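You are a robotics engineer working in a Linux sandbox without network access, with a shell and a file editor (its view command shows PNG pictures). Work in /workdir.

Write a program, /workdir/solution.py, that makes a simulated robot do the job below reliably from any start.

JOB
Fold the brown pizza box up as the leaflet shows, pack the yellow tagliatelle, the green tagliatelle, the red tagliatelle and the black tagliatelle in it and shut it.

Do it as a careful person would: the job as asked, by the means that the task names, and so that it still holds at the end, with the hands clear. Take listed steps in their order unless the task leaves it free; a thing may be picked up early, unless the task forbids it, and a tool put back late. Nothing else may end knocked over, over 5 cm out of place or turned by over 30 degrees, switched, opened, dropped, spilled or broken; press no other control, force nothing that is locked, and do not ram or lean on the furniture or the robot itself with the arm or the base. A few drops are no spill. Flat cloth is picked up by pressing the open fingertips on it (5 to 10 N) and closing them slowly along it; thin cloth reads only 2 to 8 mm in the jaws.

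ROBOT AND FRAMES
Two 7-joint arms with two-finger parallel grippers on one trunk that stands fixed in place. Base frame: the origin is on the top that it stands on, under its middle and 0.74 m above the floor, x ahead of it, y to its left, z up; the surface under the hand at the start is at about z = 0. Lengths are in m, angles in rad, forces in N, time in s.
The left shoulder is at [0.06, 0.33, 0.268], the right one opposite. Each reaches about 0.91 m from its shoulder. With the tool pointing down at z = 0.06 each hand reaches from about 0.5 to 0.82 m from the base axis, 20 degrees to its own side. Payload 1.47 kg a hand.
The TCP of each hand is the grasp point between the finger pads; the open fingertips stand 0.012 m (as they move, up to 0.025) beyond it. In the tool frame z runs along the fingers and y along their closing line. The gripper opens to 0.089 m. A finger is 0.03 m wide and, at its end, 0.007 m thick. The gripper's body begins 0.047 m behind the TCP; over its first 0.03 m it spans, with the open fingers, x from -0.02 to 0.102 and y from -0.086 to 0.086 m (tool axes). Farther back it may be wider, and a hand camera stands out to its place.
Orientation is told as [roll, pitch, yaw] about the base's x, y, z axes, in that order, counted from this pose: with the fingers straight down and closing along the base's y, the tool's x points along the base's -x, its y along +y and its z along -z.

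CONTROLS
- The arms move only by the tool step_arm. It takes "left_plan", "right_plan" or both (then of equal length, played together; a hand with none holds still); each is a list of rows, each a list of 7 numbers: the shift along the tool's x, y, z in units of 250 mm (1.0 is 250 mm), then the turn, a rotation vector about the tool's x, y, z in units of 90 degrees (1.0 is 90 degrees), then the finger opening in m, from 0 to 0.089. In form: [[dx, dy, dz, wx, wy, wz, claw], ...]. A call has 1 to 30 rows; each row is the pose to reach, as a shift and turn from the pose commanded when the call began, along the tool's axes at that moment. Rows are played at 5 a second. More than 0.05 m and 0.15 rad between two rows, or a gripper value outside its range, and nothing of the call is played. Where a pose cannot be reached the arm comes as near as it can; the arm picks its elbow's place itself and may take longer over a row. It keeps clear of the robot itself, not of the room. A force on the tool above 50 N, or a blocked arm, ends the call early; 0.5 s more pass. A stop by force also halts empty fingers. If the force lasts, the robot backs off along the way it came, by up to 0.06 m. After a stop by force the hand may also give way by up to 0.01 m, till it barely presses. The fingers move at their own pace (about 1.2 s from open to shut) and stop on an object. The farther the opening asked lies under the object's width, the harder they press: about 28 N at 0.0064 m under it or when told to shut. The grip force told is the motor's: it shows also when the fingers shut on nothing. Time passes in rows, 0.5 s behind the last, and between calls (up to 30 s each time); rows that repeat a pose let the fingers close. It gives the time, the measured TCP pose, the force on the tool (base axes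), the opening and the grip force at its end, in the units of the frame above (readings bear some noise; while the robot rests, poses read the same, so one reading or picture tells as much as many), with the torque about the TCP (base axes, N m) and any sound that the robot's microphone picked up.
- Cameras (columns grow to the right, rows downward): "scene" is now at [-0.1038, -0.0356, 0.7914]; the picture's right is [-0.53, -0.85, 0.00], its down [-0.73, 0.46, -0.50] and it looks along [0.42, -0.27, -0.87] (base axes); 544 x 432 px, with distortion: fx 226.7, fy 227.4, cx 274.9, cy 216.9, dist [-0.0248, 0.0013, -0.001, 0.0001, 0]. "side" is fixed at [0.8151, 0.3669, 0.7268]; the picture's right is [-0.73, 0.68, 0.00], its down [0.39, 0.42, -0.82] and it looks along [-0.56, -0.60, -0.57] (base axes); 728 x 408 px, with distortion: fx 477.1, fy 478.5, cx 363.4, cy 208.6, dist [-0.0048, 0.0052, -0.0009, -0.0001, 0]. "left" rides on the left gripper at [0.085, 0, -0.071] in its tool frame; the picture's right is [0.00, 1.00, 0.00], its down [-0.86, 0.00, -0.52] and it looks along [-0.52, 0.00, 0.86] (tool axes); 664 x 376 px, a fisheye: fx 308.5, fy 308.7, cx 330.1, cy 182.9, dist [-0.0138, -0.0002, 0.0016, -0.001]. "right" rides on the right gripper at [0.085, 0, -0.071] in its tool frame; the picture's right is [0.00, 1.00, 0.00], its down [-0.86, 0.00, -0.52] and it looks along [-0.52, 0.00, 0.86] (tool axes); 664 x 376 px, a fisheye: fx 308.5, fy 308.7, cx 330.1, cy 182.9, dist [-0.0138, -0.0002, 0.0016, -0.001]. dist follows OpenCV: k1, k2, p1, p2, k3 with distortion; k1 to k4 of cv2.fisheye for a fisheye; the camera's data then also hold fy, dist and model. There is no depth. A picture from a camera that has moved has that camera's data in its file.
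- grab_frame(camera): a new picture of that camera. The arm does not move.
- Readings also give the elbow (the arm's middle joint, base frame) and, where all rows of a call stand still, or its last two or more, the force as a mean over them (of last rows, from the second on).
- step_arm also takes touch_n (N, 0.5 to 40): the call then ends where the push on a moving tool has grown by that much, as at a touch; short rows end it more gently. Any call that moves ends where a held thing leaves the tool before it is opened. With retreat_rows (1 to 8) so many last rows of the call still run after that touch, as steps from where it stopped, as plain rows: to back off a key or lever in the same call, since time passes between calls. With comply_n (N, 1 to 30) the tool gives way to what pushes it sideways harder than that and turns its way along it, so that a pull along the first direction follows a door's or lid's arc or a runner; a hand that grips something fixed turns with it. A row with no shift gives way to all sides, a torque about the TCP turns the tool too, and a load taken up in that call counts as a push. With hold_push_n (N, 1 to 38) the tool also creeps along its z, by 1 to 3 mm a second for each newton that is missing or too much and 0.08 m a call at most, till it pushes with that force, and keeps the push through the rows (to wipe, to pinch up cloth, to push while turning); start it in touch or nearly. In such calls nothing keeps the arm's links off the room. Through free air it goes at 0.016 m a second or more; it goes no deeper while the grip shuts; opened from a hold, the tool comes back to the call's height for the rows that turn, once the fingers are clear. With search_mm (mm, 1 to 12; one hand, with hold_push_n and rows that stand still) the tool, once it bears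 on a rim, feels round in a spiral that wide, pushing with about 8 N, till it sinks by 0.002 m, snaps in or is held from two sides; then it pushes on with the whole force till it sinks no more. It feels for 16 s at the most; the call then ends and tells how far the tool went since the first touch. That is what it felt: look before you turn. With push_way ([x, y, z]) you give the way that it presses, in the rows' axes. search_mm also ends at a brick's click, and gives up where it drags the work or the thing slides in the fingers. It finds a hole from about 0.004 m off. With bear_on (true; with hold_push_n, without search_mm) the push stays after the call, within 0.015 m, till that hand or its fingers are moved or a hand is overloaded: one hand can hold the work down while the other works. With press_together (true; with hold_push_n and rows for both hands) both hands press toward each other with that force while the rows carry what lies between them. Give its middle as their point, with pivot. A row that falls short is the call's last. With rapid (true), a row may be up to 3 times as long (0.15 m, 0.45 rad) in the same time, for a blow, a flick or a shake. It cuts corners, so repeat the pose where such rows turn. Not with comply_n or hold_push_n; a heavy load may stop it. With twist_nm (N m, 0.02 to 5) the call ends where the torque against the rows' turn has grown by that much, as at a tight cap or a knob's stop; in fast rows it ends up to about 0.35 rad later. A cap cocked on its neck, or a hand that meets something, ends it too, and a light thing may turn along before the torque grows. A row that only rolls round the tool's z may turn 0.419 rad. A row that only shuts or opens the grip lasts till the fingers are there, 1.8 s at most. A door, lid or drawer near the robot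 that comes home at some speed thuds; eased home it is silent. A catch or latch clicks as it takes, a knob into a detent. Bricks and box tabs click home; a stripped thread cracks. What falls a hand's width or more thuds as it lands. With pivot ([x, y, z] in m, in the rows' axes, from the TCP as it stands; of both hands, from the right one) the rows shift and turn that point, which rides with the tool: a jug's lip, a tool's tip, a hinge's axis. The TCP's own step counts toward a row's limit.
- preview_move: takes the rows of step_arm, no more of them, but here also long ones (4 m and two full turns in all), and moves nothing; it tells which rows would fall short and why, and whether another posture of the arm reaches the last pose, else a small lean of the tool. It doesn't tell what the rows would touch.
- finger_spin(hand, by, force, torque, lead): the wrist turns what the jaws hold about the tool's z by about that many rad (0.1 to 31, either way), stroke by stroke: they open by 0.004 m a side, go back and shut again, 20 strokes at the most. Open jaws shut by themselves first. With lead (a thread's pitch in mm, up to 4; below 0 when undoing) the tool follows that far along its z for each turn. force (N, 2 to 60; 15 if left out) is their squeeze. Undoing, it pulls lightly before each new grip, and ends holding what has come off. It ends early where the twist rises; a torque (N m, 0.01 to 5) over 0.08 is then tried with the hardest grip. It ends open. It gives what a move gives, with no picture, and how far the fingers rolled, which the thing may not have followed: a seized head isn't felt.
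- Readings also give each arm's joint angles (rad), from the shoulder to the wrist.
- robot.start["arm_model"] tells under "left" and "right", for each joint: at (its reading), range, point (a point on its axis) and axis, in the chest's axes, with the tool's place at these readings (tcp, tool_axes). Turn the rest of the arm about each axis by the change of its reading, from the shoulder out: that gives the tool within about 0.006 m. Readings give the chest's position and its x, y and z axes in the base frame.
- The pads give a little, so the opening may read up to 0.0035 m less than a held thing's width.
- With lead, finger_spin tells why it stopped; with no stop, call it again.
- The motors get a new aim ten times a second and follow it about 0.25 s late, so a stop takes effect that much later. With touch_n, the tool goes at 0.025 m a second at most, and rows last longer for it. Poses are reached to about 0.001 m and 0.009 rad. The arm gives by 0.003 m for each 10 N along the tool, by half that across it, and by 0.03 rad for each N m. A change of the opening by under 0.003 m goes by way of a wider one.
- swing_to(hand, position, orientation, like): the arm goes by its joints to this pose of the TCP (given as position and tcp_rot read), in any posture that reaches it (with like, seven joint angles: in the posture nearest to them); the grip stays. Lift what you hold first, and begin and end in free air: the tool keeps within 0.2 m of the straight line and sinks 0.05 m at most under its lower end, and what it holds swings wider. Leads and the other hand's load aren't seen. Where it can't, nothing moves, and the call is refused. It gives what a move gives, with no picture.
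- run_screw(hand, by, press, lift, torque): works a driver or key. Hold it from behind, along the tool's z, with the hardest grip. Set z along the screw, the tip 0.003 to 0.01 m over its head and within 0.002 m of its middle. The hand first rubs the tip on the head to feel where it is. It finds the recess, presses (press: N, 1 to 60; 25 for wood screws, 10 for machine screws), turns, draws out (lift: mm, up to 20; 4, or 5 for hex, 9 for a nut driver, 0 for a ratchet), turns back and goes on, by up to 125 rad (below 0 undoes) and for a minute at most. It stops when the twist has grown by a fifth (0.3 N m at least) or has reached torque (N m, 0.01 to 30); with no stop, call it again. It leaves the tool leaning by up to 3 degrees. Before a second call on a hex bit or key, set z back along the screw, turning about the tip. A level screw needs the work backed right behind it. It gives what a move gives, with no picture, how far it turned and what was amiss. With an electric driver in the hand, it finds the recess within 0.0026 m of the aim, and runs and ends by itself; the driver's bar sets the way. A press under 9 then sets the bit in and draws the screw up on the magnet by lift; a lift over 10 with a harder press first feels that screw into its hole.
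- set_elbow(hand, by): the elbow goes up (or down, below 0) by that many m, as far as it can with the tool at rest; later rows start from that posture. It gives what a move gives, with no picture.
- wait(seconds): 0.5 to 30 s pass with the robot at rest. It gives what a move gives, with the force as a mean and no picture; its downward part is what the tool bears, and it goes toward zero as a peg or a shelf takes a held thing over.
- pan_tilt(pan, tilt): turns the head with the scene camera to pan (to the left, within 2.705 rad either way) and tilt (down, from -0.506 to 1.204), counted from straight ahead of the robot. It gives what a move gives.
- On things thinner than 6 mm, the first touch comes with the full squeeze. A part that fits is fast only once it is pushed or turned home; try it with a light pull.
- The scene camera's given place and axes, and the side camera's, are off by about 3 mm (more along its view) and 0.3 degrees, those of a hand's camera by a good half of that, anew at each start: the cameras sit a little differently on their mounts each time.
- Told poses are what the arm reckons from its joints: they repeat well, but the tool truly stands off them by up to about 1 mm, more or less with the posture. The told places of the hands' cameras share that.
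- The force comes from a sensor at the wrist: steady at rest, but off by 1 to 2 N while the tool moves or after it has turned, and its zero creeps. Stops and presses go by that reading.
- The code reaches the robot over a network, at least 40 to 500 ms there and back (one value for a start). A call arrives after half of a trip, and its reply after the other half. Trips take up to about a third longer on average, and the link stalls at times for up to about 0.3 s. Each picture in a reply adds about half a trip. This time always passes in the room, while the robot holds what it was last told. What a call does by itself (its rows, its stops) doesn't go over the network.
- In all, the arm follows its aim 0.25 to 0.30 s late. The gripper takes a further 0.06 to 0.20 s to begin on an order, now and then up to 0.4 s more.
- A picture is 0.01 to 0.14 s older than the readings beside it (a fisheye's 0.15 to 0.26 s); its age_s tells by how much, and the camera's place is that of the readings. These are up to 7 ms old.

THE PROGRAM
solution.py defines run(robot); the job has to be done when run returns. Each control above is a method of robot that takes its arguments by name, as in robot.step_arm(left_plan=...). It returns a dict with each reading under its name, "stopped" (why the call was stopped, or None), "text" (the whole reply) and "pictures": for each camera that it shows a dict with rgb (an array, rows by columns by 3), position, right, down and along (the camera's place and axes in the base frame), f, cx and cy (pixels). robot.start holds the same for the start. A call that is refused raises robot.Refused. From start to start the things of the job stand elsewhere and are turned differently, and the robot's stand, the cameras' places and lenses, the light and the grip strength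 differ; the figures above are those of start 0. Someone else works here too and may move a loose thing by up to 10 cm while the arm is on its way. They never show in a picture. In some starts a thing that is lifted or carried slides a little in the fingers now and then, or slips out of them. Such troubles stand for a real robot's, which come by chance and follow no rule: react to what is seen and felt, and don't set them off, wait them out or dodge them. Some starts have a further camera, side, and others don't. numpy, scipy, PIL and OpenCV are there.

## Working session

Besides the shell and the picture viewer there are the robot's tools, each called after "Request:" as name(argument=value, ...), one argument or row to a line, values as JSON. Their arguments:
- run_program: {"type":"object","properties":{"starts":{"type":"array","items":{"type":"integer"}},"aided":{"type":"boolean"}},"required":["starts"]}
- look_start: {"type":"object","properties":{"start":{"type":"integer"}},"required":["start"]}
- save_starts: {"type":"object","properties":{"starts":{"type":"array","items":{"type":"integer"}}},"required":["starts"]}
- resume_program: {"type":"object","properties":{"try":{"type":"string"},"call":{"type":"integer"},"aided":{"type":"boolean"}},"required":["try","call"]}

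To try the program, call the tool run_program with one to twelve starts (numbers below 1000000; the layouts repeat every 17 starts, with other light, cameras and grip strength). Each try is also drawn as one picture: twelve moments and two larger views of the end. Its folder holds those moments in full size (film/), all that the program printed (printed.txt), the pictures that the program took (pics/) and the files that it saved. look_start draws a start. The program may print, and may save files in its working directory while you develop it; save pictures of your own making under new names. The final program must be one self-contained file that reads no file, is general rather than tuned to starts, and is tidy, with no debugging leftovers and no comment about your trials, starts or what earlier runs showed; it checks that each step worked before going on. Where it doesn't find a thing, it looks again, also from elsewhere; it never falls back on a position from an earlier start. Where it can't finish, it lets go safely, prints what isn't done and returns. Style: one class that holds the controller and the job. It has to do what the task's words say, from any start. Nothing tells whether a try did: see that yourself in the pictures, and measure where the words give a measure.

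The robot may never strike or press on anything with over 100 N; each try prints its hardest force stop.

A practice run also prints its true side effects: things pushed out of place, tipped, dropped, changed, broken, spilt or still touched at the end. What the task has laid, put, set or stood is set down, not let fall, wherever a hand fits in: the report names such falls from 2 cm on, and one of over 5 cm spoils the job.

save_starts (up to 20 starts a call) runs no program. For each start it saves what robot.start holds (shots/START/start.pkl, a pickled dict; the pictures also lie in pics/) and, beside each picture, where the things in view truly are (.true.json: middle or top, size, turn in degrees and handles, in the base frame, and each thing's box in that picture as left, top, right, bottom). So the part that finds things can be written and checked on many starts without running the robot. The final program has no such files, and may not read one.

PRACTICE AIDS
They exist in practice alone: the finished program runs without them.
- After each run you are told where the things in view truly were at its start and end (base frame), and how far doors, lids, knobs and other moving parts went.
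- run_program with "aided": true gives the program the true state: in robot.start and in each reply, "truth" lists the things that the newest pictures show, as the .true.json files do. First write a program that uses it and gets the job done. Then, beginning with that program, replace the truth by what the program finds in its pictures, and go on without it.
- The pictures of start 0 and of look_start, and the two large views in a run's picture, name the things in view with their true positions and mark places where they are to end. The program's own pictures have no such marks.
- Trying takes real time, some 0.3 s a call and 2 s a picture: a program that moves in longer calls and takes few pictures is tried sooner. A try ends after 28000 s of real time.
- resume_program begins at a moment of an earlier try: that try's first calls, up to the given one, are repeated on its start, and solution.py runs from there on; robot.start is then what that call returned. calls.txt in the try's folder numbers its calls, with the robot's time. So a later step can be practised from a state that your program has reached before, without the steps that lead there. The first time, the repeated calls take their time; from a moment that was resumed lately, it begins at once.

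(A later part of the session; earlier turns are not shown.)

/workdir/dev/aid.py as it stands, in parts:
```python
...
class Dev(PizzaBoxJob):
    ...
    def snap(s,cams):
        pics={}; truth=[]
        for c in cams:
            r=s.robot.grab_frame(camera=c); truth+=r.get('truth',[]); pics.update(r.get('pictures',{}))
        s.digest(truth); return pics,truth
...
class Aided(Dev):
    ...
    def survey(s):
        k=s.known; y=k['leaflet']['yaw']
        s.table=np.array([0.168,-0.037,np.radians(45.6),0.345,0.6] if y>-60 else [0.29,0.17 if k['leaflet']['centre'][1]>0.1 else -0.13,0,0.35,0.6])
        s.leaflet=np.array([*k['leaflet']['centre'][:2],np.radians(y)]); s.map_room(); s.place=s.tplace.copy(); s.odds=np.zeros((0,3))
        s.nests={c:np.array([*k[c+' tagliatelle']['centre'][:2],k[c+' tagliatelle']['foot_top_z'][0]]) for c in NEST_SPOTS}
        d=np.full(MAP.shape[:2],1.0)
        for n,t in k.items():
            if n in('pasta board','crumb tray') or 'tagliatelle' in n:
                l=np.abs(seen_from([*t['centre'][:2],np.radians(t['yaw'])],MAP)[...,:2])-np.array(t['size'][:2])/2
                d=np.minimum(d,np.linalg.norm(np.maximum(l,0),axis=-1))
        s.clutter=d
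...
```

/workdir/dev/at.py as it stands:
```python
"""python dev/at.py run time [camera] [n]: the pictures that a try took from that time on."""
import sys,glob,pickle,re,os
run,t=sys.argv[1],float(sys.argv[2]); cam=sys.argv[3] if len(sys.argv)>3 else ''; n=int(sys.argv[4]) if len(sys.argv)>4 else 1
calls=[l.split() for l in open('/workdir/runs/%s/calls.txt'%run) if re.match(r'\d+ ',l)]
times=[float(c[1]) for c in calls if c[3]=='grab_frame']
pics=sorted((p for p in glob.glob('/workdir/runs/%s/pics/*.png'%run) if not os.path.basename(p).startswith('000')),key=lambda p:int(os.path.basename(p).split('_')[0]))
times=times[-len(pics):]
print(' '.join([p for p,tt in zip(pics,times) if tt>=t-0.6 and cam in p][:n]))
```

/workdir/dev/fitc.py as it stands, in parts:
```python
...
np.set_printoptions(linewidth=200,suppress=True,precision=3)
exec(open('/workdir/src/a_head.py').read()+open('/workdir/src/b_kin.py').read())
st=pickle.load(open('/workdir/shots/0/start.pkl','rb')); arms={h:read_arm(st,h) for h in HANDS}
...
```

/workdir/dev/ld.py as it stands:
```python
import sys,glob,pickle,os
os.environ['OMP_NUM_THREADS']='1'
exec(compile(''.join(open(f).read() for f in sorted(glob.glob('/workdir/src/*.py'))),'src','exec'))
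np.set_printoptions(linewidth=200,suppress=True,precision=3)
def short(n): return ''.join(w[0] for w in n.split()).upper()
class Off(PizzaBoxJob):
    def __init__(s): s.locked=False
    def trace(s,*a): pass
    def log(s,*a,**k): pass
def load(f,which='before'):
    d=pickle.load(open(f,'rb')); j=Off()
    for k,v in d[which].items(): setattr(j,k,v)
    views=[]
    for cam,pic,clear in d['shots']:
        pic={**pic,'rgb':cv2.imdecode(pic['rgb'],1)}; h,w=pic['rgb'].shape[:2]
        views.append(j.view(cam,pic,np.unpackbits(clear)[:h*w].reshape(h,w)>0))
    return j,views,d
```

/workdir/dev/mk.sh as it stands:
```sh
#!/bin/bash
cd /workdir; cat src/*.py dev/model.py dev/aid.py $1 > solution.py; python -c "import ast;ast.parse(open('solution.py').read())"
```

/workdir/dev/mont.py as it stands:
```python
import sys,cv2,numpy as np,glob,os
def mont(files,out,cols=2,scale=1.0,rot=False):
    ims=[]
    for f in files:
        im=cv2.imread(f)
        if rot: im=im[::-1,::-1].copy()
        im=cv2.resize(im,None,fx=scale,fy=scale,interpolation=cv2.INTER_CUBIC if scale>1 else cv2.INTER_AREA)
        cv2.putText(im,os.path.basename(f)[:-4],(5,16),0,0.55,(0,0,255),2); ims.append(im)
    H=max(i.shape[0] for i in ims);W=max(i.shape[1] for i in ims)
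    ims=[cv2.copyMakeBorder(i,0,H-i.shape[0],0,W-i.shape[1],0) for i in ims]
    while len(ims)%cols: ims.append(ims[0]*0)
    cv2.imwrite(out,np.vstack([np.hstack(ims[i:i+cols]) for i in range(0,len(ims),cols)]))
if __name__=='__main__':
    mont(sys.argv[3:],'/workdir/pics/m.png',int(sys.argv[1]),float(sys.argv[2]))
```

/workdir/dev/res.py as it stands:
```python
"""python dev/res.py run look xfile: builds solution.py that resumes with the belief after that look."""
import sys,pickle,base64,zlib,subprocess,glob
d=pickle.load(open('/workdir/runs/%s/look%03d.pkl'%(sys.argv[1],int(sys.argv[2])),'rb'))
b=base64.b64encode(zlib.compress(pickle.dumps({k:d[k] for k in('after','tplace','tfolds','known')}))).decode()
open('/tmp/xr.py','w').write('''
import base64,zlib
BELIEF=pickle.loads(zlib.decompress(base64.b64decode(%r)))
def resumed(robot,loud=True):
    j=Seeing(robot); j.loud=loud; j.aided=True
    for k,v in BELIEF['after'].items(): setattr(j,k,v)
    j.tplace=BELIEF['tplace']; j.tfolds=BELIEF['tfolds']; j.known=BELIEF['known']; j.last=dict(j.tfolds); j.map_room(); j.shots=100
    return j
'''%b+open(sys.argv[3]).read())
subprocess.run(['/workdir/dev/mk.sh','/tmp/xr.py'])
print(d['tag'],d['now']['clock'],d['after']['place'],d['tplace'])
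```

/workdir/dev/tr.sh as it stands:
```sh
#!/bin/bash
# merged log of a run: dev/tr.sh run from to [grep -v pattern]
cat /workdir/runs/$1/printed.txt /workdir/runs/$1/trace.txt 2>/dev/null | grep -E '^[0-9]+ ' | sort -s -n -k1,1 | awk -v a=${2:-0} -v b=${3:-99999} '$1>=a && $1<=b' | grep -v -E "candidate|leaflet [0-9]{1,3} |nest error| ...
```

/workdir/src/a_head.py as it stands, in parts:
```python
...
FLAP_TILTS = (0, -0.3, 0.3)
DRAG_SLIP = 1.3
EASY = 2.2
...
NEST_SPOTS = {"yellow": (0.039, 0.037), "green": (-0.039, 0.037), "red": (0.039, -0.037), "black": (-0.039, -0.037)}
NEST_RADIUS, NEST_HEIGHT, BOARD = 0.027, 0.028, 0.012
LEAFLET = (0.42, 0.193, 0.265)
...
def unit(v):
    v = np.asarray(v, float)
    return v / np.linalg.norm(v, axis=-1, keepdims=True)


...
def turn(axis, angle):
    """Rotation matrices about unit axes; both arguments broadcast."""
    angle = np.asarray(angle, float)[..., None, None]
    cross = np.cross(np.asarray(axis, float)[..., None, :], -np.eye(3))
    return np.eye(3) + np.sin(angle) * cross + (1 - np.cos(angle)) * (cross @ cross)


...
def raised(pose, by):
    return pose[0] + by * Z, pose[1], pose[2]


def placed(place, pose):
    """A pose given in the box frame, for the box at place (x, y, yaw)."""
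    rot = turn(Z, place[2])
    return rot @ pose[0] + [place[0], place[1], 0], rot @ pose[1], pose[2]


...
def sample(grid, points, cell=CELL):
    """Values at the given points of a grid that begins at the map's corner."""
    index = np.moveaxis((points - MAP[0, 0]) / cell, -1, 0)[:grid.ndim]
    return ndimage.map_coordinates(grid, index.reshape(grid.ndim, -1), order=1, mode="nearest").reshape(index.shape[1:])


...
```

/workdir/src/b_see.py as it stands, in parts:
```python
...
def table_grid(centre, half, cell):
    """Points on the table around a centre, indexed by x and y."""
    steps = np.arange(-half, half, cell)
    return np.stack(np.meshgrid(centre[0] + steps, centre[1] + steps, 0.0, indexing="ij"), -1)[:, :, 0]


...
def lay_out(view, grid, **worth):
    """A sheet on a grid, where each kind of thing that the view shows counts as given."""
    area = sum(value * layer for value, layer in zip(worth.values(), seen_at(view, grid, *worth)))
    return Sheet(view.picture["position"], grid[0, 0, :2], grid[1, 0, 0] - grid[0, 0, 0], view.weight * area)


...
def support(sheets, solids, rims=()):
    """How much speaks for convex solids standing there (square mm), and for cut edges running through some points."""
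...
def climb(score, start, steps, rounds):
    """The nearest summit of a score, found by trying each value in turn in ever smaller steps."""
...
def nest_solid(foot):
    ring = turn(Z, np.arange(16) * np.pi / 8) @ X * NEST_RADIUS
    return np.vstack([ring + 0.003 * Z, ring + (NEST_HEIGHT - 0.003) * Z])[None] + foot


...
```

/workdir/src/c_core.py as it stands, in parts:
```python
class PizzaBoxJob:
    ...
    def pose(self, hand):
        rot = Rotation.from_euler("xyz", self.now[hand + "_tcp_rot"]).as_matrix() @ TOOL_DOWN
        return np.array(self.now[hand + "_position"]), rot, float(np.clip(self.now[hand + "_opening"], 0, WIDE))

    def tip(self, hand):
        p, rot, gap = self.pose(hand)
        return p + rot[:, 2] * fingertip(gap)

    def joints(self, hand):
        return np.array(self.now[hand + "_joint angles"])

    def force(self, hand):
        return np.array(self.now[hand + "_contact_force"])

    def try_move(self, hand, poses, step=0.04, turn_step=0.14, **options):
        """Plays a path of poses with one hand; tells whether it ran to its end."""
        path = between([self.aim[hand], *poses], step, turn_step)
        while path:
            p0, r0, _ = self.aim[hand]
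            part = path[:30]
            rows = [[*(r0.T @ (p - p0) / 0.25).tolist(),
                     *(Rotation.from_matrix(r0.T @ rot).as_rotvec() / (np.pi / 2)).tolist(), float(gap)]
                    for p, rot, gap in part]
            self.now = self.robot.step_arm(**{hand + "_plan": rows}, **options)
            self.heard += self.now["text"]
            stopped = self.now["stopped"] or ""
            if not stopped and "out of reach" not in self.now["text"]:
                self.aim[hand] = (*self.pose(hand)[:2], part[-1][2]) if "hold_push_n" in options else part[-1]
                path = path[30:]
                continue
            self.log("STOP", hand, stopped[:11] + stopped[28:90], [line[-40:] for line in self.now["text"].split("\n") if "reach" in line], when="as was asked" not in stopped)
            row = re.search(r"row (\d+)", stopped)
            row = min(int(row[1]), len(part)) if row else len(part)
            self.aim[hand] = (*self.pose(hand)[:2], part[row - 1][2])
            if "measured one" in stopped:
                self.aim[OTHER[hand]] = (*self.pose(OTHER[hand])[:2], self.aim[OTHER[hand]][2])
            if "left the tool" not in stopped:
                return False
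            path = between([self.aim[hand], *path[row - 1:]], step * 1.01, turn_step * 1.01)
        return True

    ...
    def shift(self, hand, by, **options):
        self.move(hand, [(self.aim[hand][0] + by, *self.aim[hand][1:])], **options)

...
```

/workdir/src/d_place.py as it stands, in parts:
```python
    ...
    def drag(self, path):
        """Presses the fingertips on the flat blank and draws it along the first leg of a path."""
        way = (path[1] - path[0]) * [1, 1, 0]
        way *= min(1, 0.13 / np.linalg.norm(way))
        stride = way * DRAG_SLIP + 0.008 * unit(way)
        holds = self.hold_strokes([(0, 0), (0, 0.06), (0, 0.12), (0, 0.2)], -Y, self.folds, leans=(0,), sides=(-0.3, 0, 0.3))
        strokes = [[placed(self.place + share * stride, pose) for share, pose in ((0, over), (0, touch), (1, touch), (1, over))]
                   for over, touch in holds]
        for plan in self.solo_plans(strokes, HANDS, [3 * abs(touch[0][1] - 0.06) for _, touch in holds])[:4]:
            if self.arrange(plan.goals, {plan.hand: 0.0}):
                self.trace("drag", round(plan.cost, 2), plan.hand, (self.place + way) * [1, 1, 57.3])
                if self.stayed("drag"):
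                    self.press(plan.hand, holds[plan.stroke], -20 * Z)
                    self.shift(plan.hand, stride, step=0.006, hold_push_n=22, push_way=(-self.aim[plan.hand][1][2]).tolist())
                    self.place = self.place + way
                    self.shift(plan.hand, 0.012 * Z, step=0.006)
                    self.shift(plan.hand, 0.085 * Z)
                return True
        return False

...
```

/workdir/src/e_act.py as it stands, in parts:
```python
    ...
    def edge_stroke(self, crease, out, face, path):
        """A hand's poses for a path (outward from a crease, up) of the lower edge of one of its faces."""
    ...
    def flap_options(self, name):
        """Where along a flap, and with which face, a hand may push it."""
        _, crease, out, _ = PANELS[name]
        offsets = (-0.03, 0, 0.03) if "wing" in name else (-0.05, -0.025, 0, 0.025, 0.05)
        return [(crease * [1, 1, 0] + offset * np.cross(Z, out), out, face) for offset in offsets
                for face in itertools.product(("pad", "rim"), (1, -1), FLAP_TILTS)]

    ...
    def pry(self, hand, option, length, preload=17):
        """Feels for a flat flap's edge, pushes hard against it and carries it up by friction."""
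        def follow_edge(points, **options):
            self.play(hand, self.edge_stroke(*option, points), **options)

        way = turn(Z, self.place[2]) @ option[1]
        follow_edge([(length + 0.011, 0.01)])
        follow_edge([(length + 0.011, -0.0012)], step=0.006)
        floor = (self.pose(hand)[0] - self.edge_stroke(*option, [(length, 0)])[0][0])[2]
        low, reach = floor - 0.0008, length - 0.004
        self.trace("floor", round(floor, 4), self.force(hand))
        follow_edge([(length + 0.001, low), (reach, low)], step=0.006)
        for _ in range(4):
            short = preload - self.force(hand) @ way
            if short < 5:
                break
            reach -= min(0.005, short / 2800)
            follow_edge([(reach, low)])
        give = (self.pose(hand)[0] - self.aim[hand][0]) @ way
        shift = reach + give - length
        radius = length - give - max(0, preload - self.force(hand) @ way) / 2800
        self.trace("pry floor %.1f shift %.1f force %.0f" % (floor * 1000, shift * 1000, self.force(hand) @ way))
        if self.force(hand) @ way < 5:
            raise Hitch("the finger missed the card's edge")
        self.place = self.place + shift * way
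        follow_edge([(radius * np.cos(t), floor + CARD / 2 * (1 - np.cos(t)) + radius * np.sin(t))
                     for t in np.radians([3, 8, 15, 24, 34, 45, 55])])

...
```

View /workdir/pics/m.png

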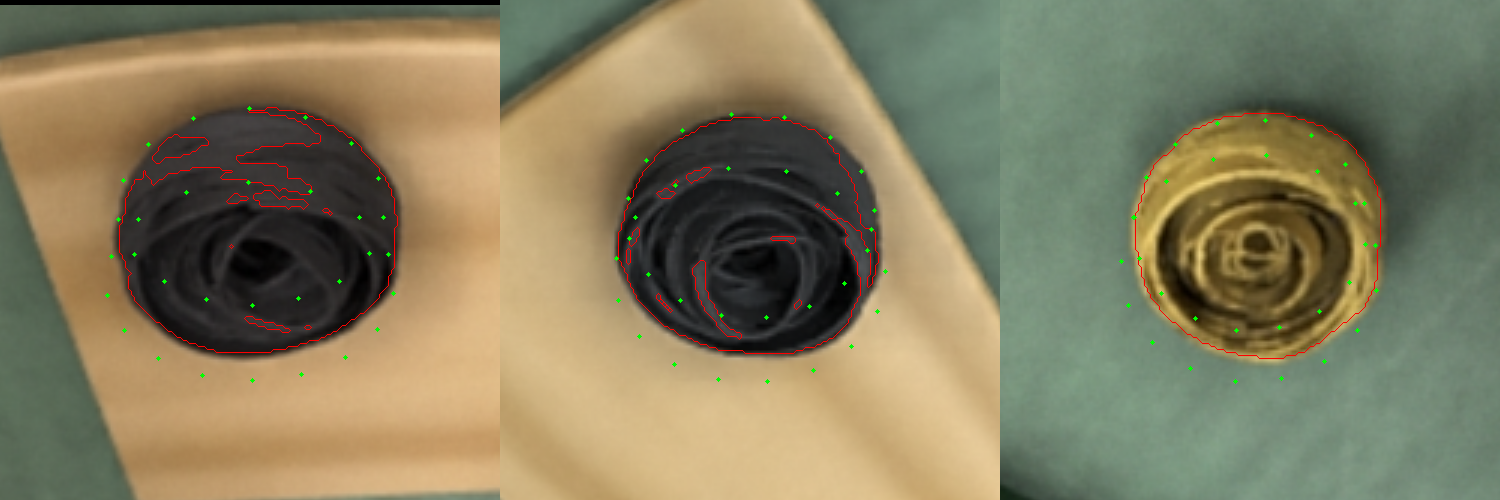

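```bash
cd /workdir && cat > /tmp/c.py <<'E'
exec(open('/workdir/dev/ld.py').read())
items=[]; seen=set()
for f in sorted(glob.glob('/workdir/runs/048_start*/nest*.pkl')):
    j,views,d=load(f); c=d['colour']; t=d['known'][c+' tagliatelle']; t=np.array([*t['centre'][:2],t['foot_top_z'][0]])
    key=(f[:-18],c,tuple((views[0].picture['position']*np.ones(3)*30).round()))
    if key in seen or np.linalg.norm(views[0].picture['position']-t)>0.3: continue
    seen.add(key); items.append((c,t,lay_out(views[0],table_grid(t,0.1,0.001),seen=-1,**{c:2})))
ring=turn(Z,np.arange(16)*np.pi/8)@X
for r0,z0,r1,z1 in [(27,3,27,25),(27,1,25,21),(26.5,1,24,21),(26,1,23,22),(26,0,25,18),(26,1,22,24),(25.5,0,23,20)]:
    solid=np.vstack([ring*r0+z0*Z,ring*r1+z1*Z])[None]/1000
    e=np.array([1000*(climb(lambda p:support([s],solid+p),t+[0.004,0.004,0],0.008*np.eye(3)[:2],4)[0]-t) for c,t,s in items]); e=np.linalg.norm(e,axis=1)
    print(r0,z0,r1,z1,len(e),np.sqrt((e**2).mean()).round(2),np.sort(e)[-3:].round(1))
E
python /tmp/c.py
```

```text
27 3 27 25 33 4.37 [7.2 7.2 8.1]
27 1 25 21 33 2.48 [3.6 4.  4.2]
26.5 1 24 21 33 2.77 [4.2 4.2 4.5]
26 1 23 22 33 2.7 [4.5 4.5 5.1]
26 0 25 18 33 2.97 [5.  5.  5.7]
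26 1 22 24 33 2.74 [4.5 5.  5. ]
25.5 0 23 20 33 3.46 [5.4 5.7 6.4]
```

```bash
cd /workdir && python - <<'E'
s=open('src/b_see.py').read()
s=s.replace("return np.vstack([ring + 0.003 * Z, ring + (NEST_HEIGHT - 0.003) * Z])[None] + foot","return np.vstack([ring + 0.001 * Z, 0.93 * ring + NEST_HEIGHT * Z])[None] + foot")
open('src/b_see.py','w').write(s)
s=open('src/a_head.py').read()
s=s.replace("BOARD = 0.027, 0.028, 0.012","BOARD = 0.027, 0.021, 0.012")
open('src/a_head.py','w').write(s)
E
grep -n NEST_HEIGHT src/*.py | cut -c1-80; W=140 dev/tr.sh 048_start39 215 665 "here |before|leaflet" | cut -c1-130
```

```text
src/a_head.py:59:NEST_RADIUS, NEST_HEIGHT, BOARD = 0.027, 0.021, 0.012
src/b_see.py:180:    return np.vstack([ring + 0.001 * Z, 0.93 * ring + NEST_HEIG
238 STEP left side 3.18 right 21 [0.055 0.007 0.031]
252 STOP right stopped in ): the force on the tool passed its limit at 50 N (the reading []
252 HITCH the right arm was stopped
271  look 10 inspect    BAD RFE 89/-9
290 STEP left side 2.78 right 21 [0.057 0.056 0.031]
304 STOP right stopped in ): the force on the tool passed its limit at 50 N (the reading []
304 HITCH the right arm was stopped
317  look 12 inspect    BAD RFE 89/-9
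333 STEP left side 2.6 right 21 [0.057 0.056 0.031]
366   bent LS=147 LFE=-28 LBE=-28 F [-5. -3. 10.]
372  look 14 after LS=87 LFE=-13 LBE=-13   BAD RFE 93/-9 LBE 9/-13
389 STEP right back ear 1.84 right 6 [-0.005 -0.067  0.028]
402   bent RS=78 RBE=158 F [-1.  0.  0.]
409  look 16 after RS=87 RBE=85   BAD RFE 93/-9
435 LEAFLET [ 0.01  0.01 -0.04]
435 slide 1.07 right 1 [  0.23    0.01  358.041] 1
448  look 18 moved    BAD RFE 116/-9
461 STEP left back ear 1.11 right 5 [ 0.062 -0.004  0.031]
474   bent LS=82 LBE=160 F [-0.  0. -0.]
479  look 20 after LS=78 LBE=86   BAD RFE 136/-9
506 STEP left front ear 2.58 left 0 [0.062 0.004 0.031]
519   bent LFE=162 F [ 0. -0.  0.]
526  look 22 after LS=86 LFE=86   BAD RS 104/86 RFE 136/-9
553 slide 0.87 right 1 [  0.23    0.09  347.612] 2
565  look 24 moved    BAD RFE 123/-9
578 STEP inner wall 2.86 right 0 [0.007 0.072 0.03 ]
605   roll FW=59 WT=13 IW=88 RS=76 RFE=-18 F [-1. -1.  2.]
608 STOP right stopped in ): the force on the tool passed its limit at 54 N (the reading []
608 HITCH the right arm was stopped
624  look 26 inspect FW=29 WT=1 IW=56 RFE=-14 moved [ 7.5 26.1  0.1]  BAD WT -36/1 IW 88/56
635 slide 0.46 right 1 [  0.22    0.09  347.771] 1
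646  look 28 moved FW=26 RS=82 RFE=-17   BAD WT -33/1 IW 84/56
662 STEP inner wall 3.13 right 1 [0.027 0.071 0.03 ]
```

```bash
cd /workdir && awk '$1>=236 && $1<=254 || $1>=603 && $1<=609' runs/048_start39/trace.txt | cut -c1-150; awk '$2>=238 && $2<=253 || $2>=604 && $2<=609' runs/048_start39/calls.txt | tr '\n' ';'; echo; grep -h -E "^[0-9]+ (floor|press|pry)" runs/048_start{34,35,36,40,42,48,49}/trace.txt | grep floor | grep -v pry | awk '{printf "%s %s%s%s%s; ",$3,$4,$5,$6,$7}' | cut -c1-1500; echo; grep -B3 -E "STOP" <(dev/tr.sh 048_start34 30 50); awk '$1>=30 && $1<=50' runs/048_start34/trace.txt | grep -E "press|floor"
```

```text
238 STEP left side 3.18 right 21 [0.055 0.007 0.031]
238 leaflet 1086 [ 0.07 -0.01  0.4 ]
248 press left [ 5.3  0.6 34. ] [ 0.101 -0.114 -9.25 ]
605   roll FW=59 WT=13 IW=88 RS=76 RFE=-18 F [-1. -1.  2.]
103 238.4 s grab_frame;104 239.2 s grab_frame;105 240.1 s grab_frame;106 242.1 s step_arm;107 243.5 s step_arm;108 244.7 s step_arm;109 245.9 s step_arm;110 247.1 s step_arm;111 248.3 s step_arm;112 250.0 s step_arm;113 251.7 s step_arm;297 605.1 s step_arm;298 605.6 s grab_frame;299 608.5 s step_arm;
0.0001 [-0.30.22.9]; -0.0008 [-1.70.20.6]; 0.0003 [-0.4-0.72.7]; -0.0001 [-2.50.31.3]; -0.0 [-3.8-0.62.6]; 0.0 [0.70.32.9]; 0.0001 [-0.21.54.]; 0.0003 [0.11.63.5]; 0.0004 [-0.10.83.5]; -0.0 [-0.3-0.52.9]; -0.0 [0.5-1.13.4]; 0.0002 [1.8-0.36.7]; -0.0001 [0.0.32.]; -0.0001 [0.0.41.7]; 0.0006 [0.1-0.74.2]; -0.0008 [-1.31.31.5]; -0.0009 [0.50.61.]; -0.0005 [0.2-0.42.5]; -0.0007 [0.2-0.62.4]; -0.0007 [-0.2-1.2.7]; -0.0008 [0.5-0.41.4]; 0.0001 [-0.90.3.4]; 0.0001 [0.70.22.]; -0.0005 [-0.90.43.6]; 0.0001 [0.3-0.63.4]; 0.0005 [-1.-2.23.1]; -0.0 [-0.41.22.8]; -0.0007 [-0.20.2.6]; -0.0001 [-0.6-2.14.9]; -0.0001 [0.30.41.]; 0.0001 [1.1-0.11.9]; -0.0009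 [1.0.90.5]; 0.0003 [-2.22.31.6]; 0.0002 [-0.21.32.9]; 0.0002 [-1.4-1.84.7]; 0.0003 [0.80.62.4]; 0.0004 [-0.22.52.4]; 0.0001 [-0.7-0.63.]; 0.0004 [-0.22.33.7]; -0.0001 [-3.-0.92.6]; 0.0001 [-1.2-0.93.3]; 0.0003 [-1.6-0.14.]; -0.0012 [-1.80.3-1.1]; 0.0003 [-1.10.3.4]; 

35 drag 0.51 left [ 0.1   -0.13  -0.711]
35  look 1 before drag    
48 STOP left stopped in : the force on the tool passed its limit at 50 N (the readings []
46 press left [-1.3  0.7 18.7] [ 0.705 -0.196 -8.062]
```

```bash
cd /workdir && python - <<'E'
exec(open('/workdir/dev/ld.py').read())
for n in (9,11,13):
    j,v,d=load('runs/048_start39/look%03d.pkl'%n,'after'); o=j.flap_options('left side')[21]
    p=placed(j.place,j.edge_stroke(*o,[(0.053+0.011,0)])[0]); print(d['tag'],j.place,d['tplace'],o[2],p[0],'clutter',sample(j.clutter,p[0][None]), d['known']['pasta board']['centre'])
j,v,d=load('runs/048_start34/look001.pkl','after'); print(j.place,d['tplace'],j.leaflet); j,v,d=load('runs/048_start34/look002.pkl','after'); print(d['tag'],j.place,d['tplace'])
E
python dev/mont.py 3 1 $(python dev/at.py 048_start39 238 "" 3) $(python dev/at.py 048_start34 35 "" 3); awk '$2>=35 && $2<=52' runs/048_start34/calls.txt | tr '\n' ';'
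```

```text
before left side [0.231 0.091 6.239] [ 0.23   0.092 -0.044] ('rim', -1, 0) [0.062 0.123 0.024] clutter [0.569] [0.134, -0.529, 0.006]
before left side [0.23  0.091 6.24 ] [ 0.23   0.092 -0.045] ('rim', -1, 0) [0.061 0.123 0.024] clutter [0.569] [0.134, -0.529, 0.006]
before left side [0.229 0.091 6.239] [ 0.23   0.092 -0.044] ('rim', -1, 0) [0.06  0.124 0.024] clutter [0.569] [0.134, -0.529, 0.006]
[ 0.136 -0.153 -0.013] [ 0.136 -0.154 -0.013] [ 0.409 -0.124  4.682]
inspect [ 0.129 -0.149 -0.015] [ 0.13  -0.151 -0.015]
13 35.1 s swing_to;14 35.6 s grab_frame;15 36.5 s grab_frame;16 37.2 s grab_frame;17 39.1 s step_arm;18 40.6 s step_arm;19 41.8 s step_arm;20 43.1 s step_arm;21 44.4 s step_arm;22 45.6 s step_arm;23 47.5 s step_arm;24 49.8 s step_arm;
```

View /workdir/pics/m.png

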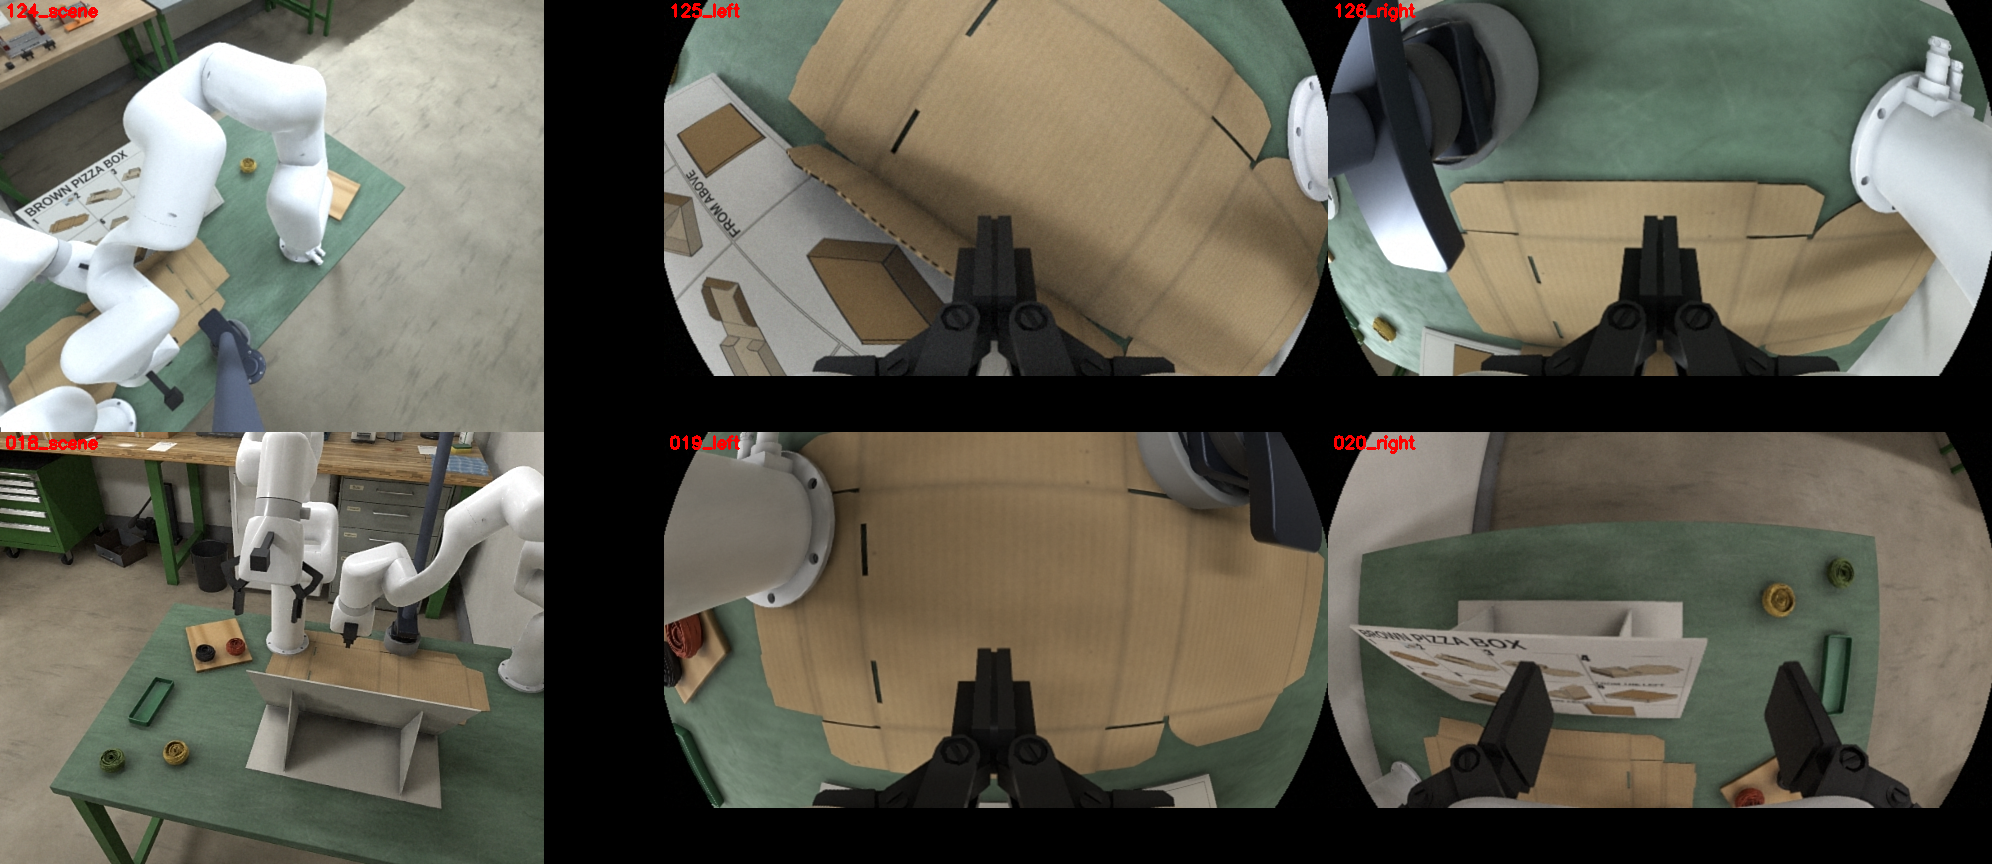

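```bash
cd /workdir && python - <<'E'
s=open('src/c_core.py').read()
s=s.replace("""if "reach" in line], when=""","""if "reach" in line], "F", self.force(hand).round(), "at", self.tip(hand), "from", (1000 * (self.pose(hand)[0] - p0)).round(), "to", (1000 * (part[-1][0] - p0)).round(), stopped[8:22], when=""")
open('src/c_core.py','w').write(s)
E
cat > dev/x6.py <<'E'
def run(robot):
    j=resumed(robot); h='right'; print(j.joints(h),j.joints('left'),j.tip(h),j.force(h))
    j.aim[h]=(*j.pose(h)[:2],0.0)
    for k in range(6):
        ok=j.try_move(h,[raised(j.aim[h],-0.002)]); print(j.tip(h),j.force(h),j.now[h+'_moment'],j.joints(h),j.force('left'))
        if not ok or np.linalg.norm(j.force(h))>25: print(j.now['text'][:600]); break
    j.snap(('scene','right','left'))
E
python dev/res.py 048_start39 9 dev/x6.py
```

```text
before left side 237.8 [0.2309885  0.09076701 6.2385398 ] [ 0.23        0.092      -0.04418801]
```

Request:
resume_program(
  try="048_start39",
  call=112,
)

```text
start 39: the program ran to its end; ended at 260 s after 9 calls; force stops 2, the hardest at 50 N; side effects: tasting box is still touched; picture: runs/051_start39/film.png
truly, at the start (base frame, m): brown pizza box middle [0.167, -0.132, 0.002], turned -3.0 degrees; yellow tagliatelle middle [0.384, -0.415, 0.014], turned 77.0 degrees; brown pizza box inside top [0.167, -0.13, 0.003], turned -3.0 degrees; green tagliatelle middle [0.505, -0.682, 0.014], turned 15.0 degrees; red tagliatelle middle [0.173, -0.475, 0.026], turned -178.0 degrees; black tagliatelle middle [0.192, -0.561, 0.026], turned -138.0 degrees; leaflet middle [0.431, -0.055, 0.133], turned -92.0 degrees; pasta board middle [0.134, -0.529, 0.006], turned -78.0 degrees; brown pizza box right back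 ear middle [0.291, -0.016, 0.002], turned to 0.0 degrees (shut 90.0, open 0.0); brown pizza box right lid wing middle [0.288, 0.107, 0.002], turned to 0.0 degrees (shut 90.0, open 0.0); brown pizza box right side middle [0.285, -0.138, 0.002], turned to 0.0 degrees (shut 90.0, open 0.0); brown pizza box back wall middle [0.174, -0.009, 0.002], turned to -0.0 degrees (shut 90.0, open 0.0); crumb tray middle [0.37, -0.62, 0.01], turned -3.0 degrees; brown pizza box lid middle [0.18, 0.109, 0.002], turned to 0.0 degrees (shut 90.0, open 0.0); brown pizza box right front ear middle [0.279, -0.261, 0.002], turned to -0.0 degrees (shut 90.0, open 0.0)
truly, at the end (base frame, m): brown pizza box middle [0.23, 0.092, 0.002], turned -3.0 degrees; yellow tagliatelle middle [0.384, -0.415, 0.014], turned 77.0 degrees; brown pizza box inside top [0.23, 0.094, 0.003], turned -3.0 degrees; green tagliatelle middle [0.505, -0.682, 0.014], turned 15.0 degrees; red tagliatelle middle [0.173, -0.475, 0.026], turned -178.0 degrees; black tagliatelle middle [0.192, -0.561, 0.026], turned -138.0 degrees; brown pizza box right side middle [0.323, 0.088, 0.028], turned to 86.3 degrees (shut 90.0, open 0.0); brown pizza box left side middle [0.112, 0.097, 0.002], turned to 0.0 degrees (shut 90.0, open 0.0); brown pizza box left back ear middle [0.118, 0.22, 0.002], turned to 0.9 degrees (shut 90.0, open 0.0); brown pizza box right back ear middle [0.334, 0.209, 0.028], turned to -9.2 degrees (shut 90.0, open 0.0); brown pizza box back wall middle [0.236, 0.215, 0.002], turned to 0.1 degrees (shut 90.0, open 0.0); brown pizza box right front ear middle [0.323, -0.035, 0.028], turned to -9.1 degrees (shut 90.0, open 0.0); brown pizza box front wall middle [0.225, -0.031, 0.002], turned to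 0.1 degrees (shut 90.0, open 0.0); brown pizza box left front ear middle [0.107, -0.025, 0.002], turned to 0.4 degrees (shut 90.0, open 0.0); brown pizza box wall top middle [0.223, -0.061, 0.002], turned to -0.0 degrees (shut 90.0, open 0.0); brown pizza box inner wall middle [0.222, -0.091, 0.002], turned to -0.0 degrees (shut 90.0, open 0.0)
truly, parts that move: brown pizza box right back ear turns from 90 (shut) to 0 (open) degrees: 0 at the start, -24 to 0.3 on the way, -9.2 at the end; brown pizza box right lid wing turns from 90 (shut) to 0 (open) degrees: 0 at the start, 0 to 0 on the way, 0 at the end; brown pizza box right side turns from 90 (shut) to 0 (open) degrees: 0 at the start, 0 to 146.4 on the way, 86.3 at the end; brown pizza box back wall turns from 90 (shut) to 0 (open) degrees: -0 at the start, -0 to 0.1 on the way, 0.1 at the end; brown pizza box lid turns from 90 (shut) to 0 (open) degrees: 0 at the start, -0.1 to 0 on the way, -0.1 at the end; brown pizza box right front ear turns from 90 (shut) to 0 (open) degrees: -0 at the start, -23.7 to 0.5 on the way, -9.1 at the end; brown pizza box inner wall turns from 90 (shut) to 0 (open) degrees: -0 at the start, -0 to -0 on the way, -0 at the end; brown pizza box lid flap turns from 90 (shut) to 0 (open) degrees: 0 at the start, 0 to 0 on the way, 0 at the end
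[ 0.7    0.438  0.841  2.286 -0.541  0.625 -1.15 ] [-0.037  0.04   0.672  2.693  0.726  0.59  -2.627] [0.062 0.123 0.01 ] [-0.2 -0.3 -0.4]
[0.062 0.123 0.008] [ 0.1 -0.1 -0.3] [0.02, 0.01, 0.01] [ 0.705  0.443  0.836  2.286 -0.548  0.62  -1.145] [ 5.3  0.3 34.2]
[0.062 0.123 0.006] [-0.3 -0.2 -0.2] [0.04, -0.05, 0.01] [ 0.71   0.449  0.831  2.286 -0.553  0.616 -1.14 ] [ 4.9  0.3 34.1]
[0.062 0.123 0.004] [-0.2  0.2 -0.4] [-0.03, -0.04, 0.01] [ 0.714  0.454  0.824  2.285 -0.56   0.613 -1.136] [ 5.2  0.1 34.2]
[0.062 0.123 0.002] [-0.3  0.  -0.4] [0.0, -0.06, 0.01] [ 0.719  0.459  0.819  2.285 -0.567  0.609 -1.131] [ 4.9  0.3 34.3]
[0.062 0.123 0.001] [-0.1 -0.1 -0.4] [0.01, -0.02, 0.01] [ 0.724  0.463  0.812  2.285 -0.572  0.606 -1.127] [ 5.1  0.1 34.2]
[0.062 0.123 0.   ] [ 0.1 -1.7  4.2] [-0.05, -0.09, 0.0] [ 0.726  0.463  0.81   2.283 -0.576  0.606 -1.124] [ 5.   0.5 34.4]
```

```bash
cd /workdir && for s in 34 35 36 39 40 42 48 49; do cat runs/048_start$s/printed.txt runs/048_start$s/trace.txt | grep -E '^[0-9]+ ' | sort -s -n -k1,1 | grep -v -E "leaflet|candidate|here|HITCH|look" | grep -B1 -E "passed its limit|blocked" | grep -v '^--' | cut -c1-105 | sed "s/^/$s: /; s/the force on the tool passed its limit//"; done
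```

```text
34: 46 press left [-1.3  0.7 18.7] [ 0.705 -0.196 -8.062]
34: 48 STOP left stopped in :  at 50 N (the readings []
34: 1559 press right [ 1.1 -2.2 10.6] [  0.323  -0.008 -11.876]
34: 1567 STOP left stopped in ):  at 50 N (the reading []
39: 51 press left [-1.1  2.4 19.5] [ 0.773 -0.614 -7.756]
39: 53 STOP left stopped in :  at 50 N (the readings []
39: 107 press left [-1.9 -0.1 19.2] [ 0.463 -0.677 -7.783]
39: 109 STOP left stopped in :  at 50 N (the readings []
39: 248 press left [ 5.3  0.6 34. ] [ 0.101 -0.114 -9.25 ]
39: 252 STOP right stopped in ):  at 50 N (the reading []
39: 301 press left [ 3.2  1.2 37.7] [-0.039  0.214 -8.474]
39: 304 STOP right stopped in ):  at 50 N (the reading []
39: 605   roll FW=59 WT=13 IW=88 RS=76 RFE=-18 F [-1. -1.  2.]
39: 608 STOP right stopped in ):  at 54 N (the reading []
39: 801   bent LF=113 F [ 1.  3. -0.]
39: 803 STOP left stopped in ):  at 50 N (the reading []
40: 398   roll FW=87 WT=41 IW=59 RFE=89 LFE=89 F [ 0. -4.  3.]
40: 401 STOP right stopped in d):  at 51 N (the readin []
40: 576 slide 2.39 left 0.4 [  0.23    0.42  394.413] 18
40: 578 STOP left stopped in :  at 50 N (the readings []
40: 615 slide 1.28 left 0.65 [  0.25    0.42  481.709] 10
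40: 625 STOP left stopped in ):  at 64 N (the reading []
40: 705 pinch 0.03 [-0.8 -1.2  0.3]
40: 706 STOP left stopped in :  at 51 N (the readings []
42: 52 press right [-1.  -0.8 19.2] [ 0.111  1.19  -8.291]
42: 57 STOP right stopped in d):  at 50 N (the readin []
42: 1183   home  F [-0.  0. -0.]
42: 1191 SWING left stopped (left hand): the arm was blocked (forearm on something outside); the commanded po
48: 320   roll FW=87 WT=42 IW=58 RFE=89 LS=86 LFE=89 F [ 3. -3.  1.]
48: 323 STOP right stopped in d):  at 57 N (the readin []
```

```bash
cd /workdir && cat > dev/x6.py <<'E'
def run(robot):
    j=resumed(robot); h='left'; j.aim[h]=(j.pose(h)[0]-0.0057*Z,j.pose(h)[1],0.0); print(j.tip(h),j.force(h),j.aim[h][1][:,2])
    way=np.array([-0.036,0.023,0]); way=unit(way)
    def rep(tag): j.snap((h,)); print(tag,(1000*j.tip(h)).round(1),j.force(h),j.now[h+'_moment'],(j.tplace*[1000,1000,57.3]).round(1))
    rep('start')
    for k in range(3):
        j.try_move(h,[(j.aim[h][0]+0.006*way,*j.aim[h][1:])],step=0.003); rep('plain')
    for k in range(3):
        j.try_move(h,[(j.aim[h][0]+0.012*way,*j.aim[h][1:])],step=0.006); rep('plain fast')
    for k in range(2):
        j.try_move(h,[(j.aim[h][0]-0.024*way,*j.aim[h][1:])],step=0.006, hold_push_n=22, push_way=(-j.aim[h][1][2]).tolist()); rep('push'); print(j.now['text'][:300])
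E
python dev/res.py 048_start34 1 dev/x6.py
```

```text
before drag 35.1 [ 0.13582004 -0.15267153 -0.0131567 ] [ 0.136      -0.154      -0.01258051]
```

Request:
resume_program(
  try="048_start34",
  call=22,
  aided=true,
)

```text
start 34: the program ran to its end; ended at 65 s after 17 calls; force stops 0; side effects: tasting box is still touched; picture: runs/052_start34/film.png
truly, at the start (base frame, m): brown pizza box middle [0.136, -0.154, 0.002], turned -1.0 degrees; yellow tagliatelle middle [0.506, -0.5, 0.014], turned 104.0 degrees; brown pizza box inside top [0.136, -0.152, 0.003], turned -1.0 degrees; green tagliatelle middle [0.556, -0.629, 0.014], turned -16.0 degrees; red tagliatelle middle [0.14, -0.465, 0.026], turned -160.0 degrees; black tagliatelle middle [0.184, -0.542, 0.026], turned -120.0 degrees; leaflet middle [0.41, -0.126, 0.133], turned -91.0 degrees; brown pizza box right back ear middle [0.255, -0.033, 0.002], turned to 0.0 degrees (shut 90.0, open 0.0); brown pizza box right side middle [0.254, -0.155, 0.002], turned to 0.0 degrees (shut 90.0, open 0.0); pasta board middle [0.118, -0.528, 0.006], turned -60.0 degrees; brown pizza box right lid wing middle [0.247, 0.089, 0.002], turned to 0.0 degrees (shut 90.0, open 0.0); brown pizza box right front ear middle [0.253, -0.278, 0.002], turned to -0.0 degrees (shut 90.0, open 0.0); brown pizza box back wall middle [0.137, -0.031, 0.002], turned to -0.0 degrees (shut 90.0, open 0.0); brown pizza box lid middle [0.139, 0.087, 0.002], turned to 0.0 degrees (shut 90.0, open 0.0); crumb tray middle [0.37, -0.62, 0.01], turned -3.0 degrees; brown pizza box front wall middle [0.135, -0.277, 0.002], turned to -0.0 degrees (shut 90.0, open 0.0)
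truly, at the end (base frame, m): brown pizza box middle [0.13, -0.157, 0.002], turned -1.0 degrees; yellow tagliatelle middle [0.506, -0.5, 0.014], turned 104.0 degrees; brown pizza box inside top [0.13, -0.155, 0.003], turned -1.0 degrees; green tagliatelle middle [0.556, -0.629, 0.014], turned -16.0 degrees; red tagliatelle middle [0.14, -0.465, 0.026], turned -160.0 degrees; black tagliatelle middle [0.184, -0.542, 0.026], turned -120.0 degrees; brown pizza box back wall middle [0.132, -0.033, 0.002], turned to 0.0 degrees (shut 90.0, open 0.0); brown pizza box right side middle [0.249, -0.158, 0.002], turned to 0.3 degrees (shut 90.0, open 0.0); brown pizza box left side middle [0.012, -0.155, 0.002], turned to 0.3 degrees (shut 90.0, open 0.0); brown pizza box front wall middle [0.129, -0.28, 0.002], turned to 0.0 degrees (shut 90.0, open 0.0); brown pizza box right back ear middle [0.25, -0.036, 0.002], turned to 0.2 degrees (shut 90.0, open 0.0); brown pizza box wall top middle [0.128, -0.31, 0.002], turned to 0.0 degrees (shut 90.0, open 0.0); brown pizza box left back ear middle [0.014, -0.033, 0.002], turned to 0.2 degrees (shut 90.0, open 0.0); brown pizza box right front ear middle [0.247, -0.281, 0.002], turned to -0.0 degrees (shut 90.0, open 0.0); brown pizza box left front ear middle [0.011, -0.278, 0.002], turned to 0.0 degrees (shut 90.0, open 0.0); brown pizza box inner wall middle [0.128, -0.339, 0.002], turned to 0.0 degrees (shut 90.0, open 0.0)
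truly, parts that move: brown pizza box right back ear turns from 90 (shut) to 0 (open) degrees: 0 at the start, 0 to 0.2 on the way, 0.2 at the end; brown pizza box right side turns from 90 (shut) to 0 (open) degrees: 0 at the start, 0 to 0.3 on the way, 0.3 at the end; brown pizza box right lid wing turns from 90 (shut) to 0 (open) degrees: 0 at the start, 0 to 0 on the way, 0 at the end; brown pizza box right front ear turns from 90 (shut) to 0 (open) degrees: -0 at the start, -0 to -0 on the way, -0 at the end; brown pizza box back wall turns from 90 (shut) to 0 (open) degrees: -0 at the start, -0 to 0.1 on the way, 0 at the end; brown pizza box lid turns from 90 (shut) to 0 (open) degrees: 0 at the start, 0 to 0 on the way, 0 at the end; brown pizza box front wall turns from 90 (shut) to 0 (open) degrees: -0 at the start, -0 to -0 on the way, 0 at the end; brown pizza box lid flap turns from 90 (shut) to 0 (open) degrees: 0 at the start, 0 to 0 on the way, 0 at the end
[ 0.136 -0.153  0.007] [-1.3  0.7 18.7] [-0.289 -0.007 -0.957]
start [ 135.9 -153.2    6.8] [-1.3  0.7 18.7] [0.09, -0.12, -0.01] [ 136.  -155.    -0.7]
plain [ 135.3 -152.8    6.7] [ 4.4 -4.6 14.8] [-0.08, -0.18, -0.06] [ 136.  -154.    -0.7]
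plain [ 131.  -148.6    6.8] [ 5.1 -2.5 15.7] [-0.05, -0.3, -0.03] [ 133.  -152.    -0.7]
plain [ 126.7 -145.4    6.7] [ 5.3 -1.7 15.7] [-0.05, -0.33, -0.02] [ 130. -150.   -1.]
plain fast [ 116.2 -138.6    6.9] [ 5.4 -2.  16.2] [-0.02, -0.36, -0.03] [ 122. -146.   -1.]
plain fast [ 105.8 -131.5    6.7] [ 5.3 -0.9 15.1] [-0.07, -0.3, -0.03] [ 114. -142.   -1.]
plain fast [  94.9 -125.3    6.8] [ 5.5 -2.1 14.8] [-0.02, -0.27, -0.04] [ 106.  -138.    -1.3]
push [ 106.5 -134.     6.8] [-5.6  5.3 21.6] [0.11, 0.07, 0.02] [ 115.  -146.    -1.1]
clock: 61.5
left_position: [0.1136, -0.1341, 0.0299]
left_tcp_rot: [-0.002, 0.298, -0.018]
left_contact_force: [-5.6, 5.3, 21.6]
left_moment: [0.11, 0.07, 0.02]
left_opening: 0.0
left_grasp_force: 21.9
left_joint angles: [0.785, 0.443, 0.576, 2.196, 0.087, 0.646, -1.906]
left_elbow: [0.157, 0.1929, 
push [ 126.6 -147.3    6.8] [-5.5  3.2 17.2] [0.12, -0.02, 0.0] [ 130.  -157.    -0.8]
clock: 64.1
left_position: [0.1337, -0.1474, 0.0299]
left_tcp_rot: [-0.003, 0.298, -0.018]
left_contact_force: [-5.5, 3.2, 17.2]
left_moment: [0.12, -0.02, 0.0]
left_opening: 0.0
left_grasp_force: 21.6
left_joint angles: [0.78, 0.485, 0.553, 2.124, 0.061, 0.682, -1.918]
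left_elbow: [0.1661, 0.1861,
```

```bash
cd /workdir && python - <<'E'
s=open('src/d_place.py').read()
s=s.replace("""self.shift(plan.hand, stride, step=0.006, hold_push_n=22, push_way=(-self.aim[plan.hand][1][2]).tolist())""","self.shift(plan.hand, stride, step=0.006)").replace("holds[plan.stroke], -20 * Z)","holds[plan.stroke], -22 * Z)")
open('src/d_place.py','w').write(s)
s=open('src/c_core.py').read()
s=s.replace("""(*self.pose(hand)[:2], part[-1][2]) if "hold_push_n" in options else part[-1]""","part[-1]")
open('src/c_core.py','w').write(s)
s=open('src/a_head.py').read()
s=s.replace("DRAG_SLIP = 1.3","DRAG_SLIP = 1.35")
open('src/a_head.py','w').write(s)
s=open('src/e_act.py').read()
s=s.replace("""        follow_edge([(length + 0.011, 0.01)])
        follow_edge([(length + 0.011, -0.0012)], step=0.006)
""","""        follow_edge([(length + 0.011, z) for z in (0.012, 0.005, 0.002, 0.001, 0.0002, -0.0005, -0.0012)])
""")
open('src/e_act.py','w').write(s)
E
for s in 34 35; do W=150 dev/tr.sh 048_start$s 0 3000 | grep -A12 -E "STEP lid [0-9]" | grep -v -E "leaflet|^--" | head -12; done; t=$(W=150 dev/tr.sh 048_start34 0 3000 | grep -m1 " stop " | cut -d' ' -f1); python dev/mont.py 3 1 $(python dev/at.py 048_start34 $((t-25)) "" 6)
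```

```text
1065 STEP lid 1.27 left 4 [ 0.    -0.097  0.083]
1082   swept BW=78 L=58 LF=27 F [ 4.  7. 37.]
1094 turn right 0.4 2 0.029
1103 turn left 0.41 2 0.027
1105   stop BW=90 L=72 LF=6 LBE=90 F [-2.  0. -1.]
1110   tucked BW=87 L=91 LF=0 F [-25. -18.   8.]
1113 STOP right stopped in : the held thing left the tool; the commanded pose is now the  []
1115   home BW=90 L=89 LF=-9 F [ 2. -0.  7.]
1119  look 52 after BW=86 L=78 LF=-6 LLW=90   BAD LF 86/-6
1130  look 53 inspect RS=90 LS=90   BAD LF 86/-6
1130 here lid 1.35
1145  look 54 before lid    BAD LF 86/-6
896 STEP lid 1.56 left 39 [ 0.008 -0.105  0.083]
896  look 50 before lid    
911   swept BW=90 L=52 F [ 0. -1. -0.]
923 turn right 0.38 4 0.034
933 turn left 0.37 3 0.061
935   stop L=72 RBE=90 LBE=90 F [ 1. -2. -1.]
938   tucked BW=86 L=77 LF=103 F [ 0. -4. -0.]
942   home BW=88 L=94 LF=86 F [-0. -1.  0.]
945  look 51 after LS=90   
```

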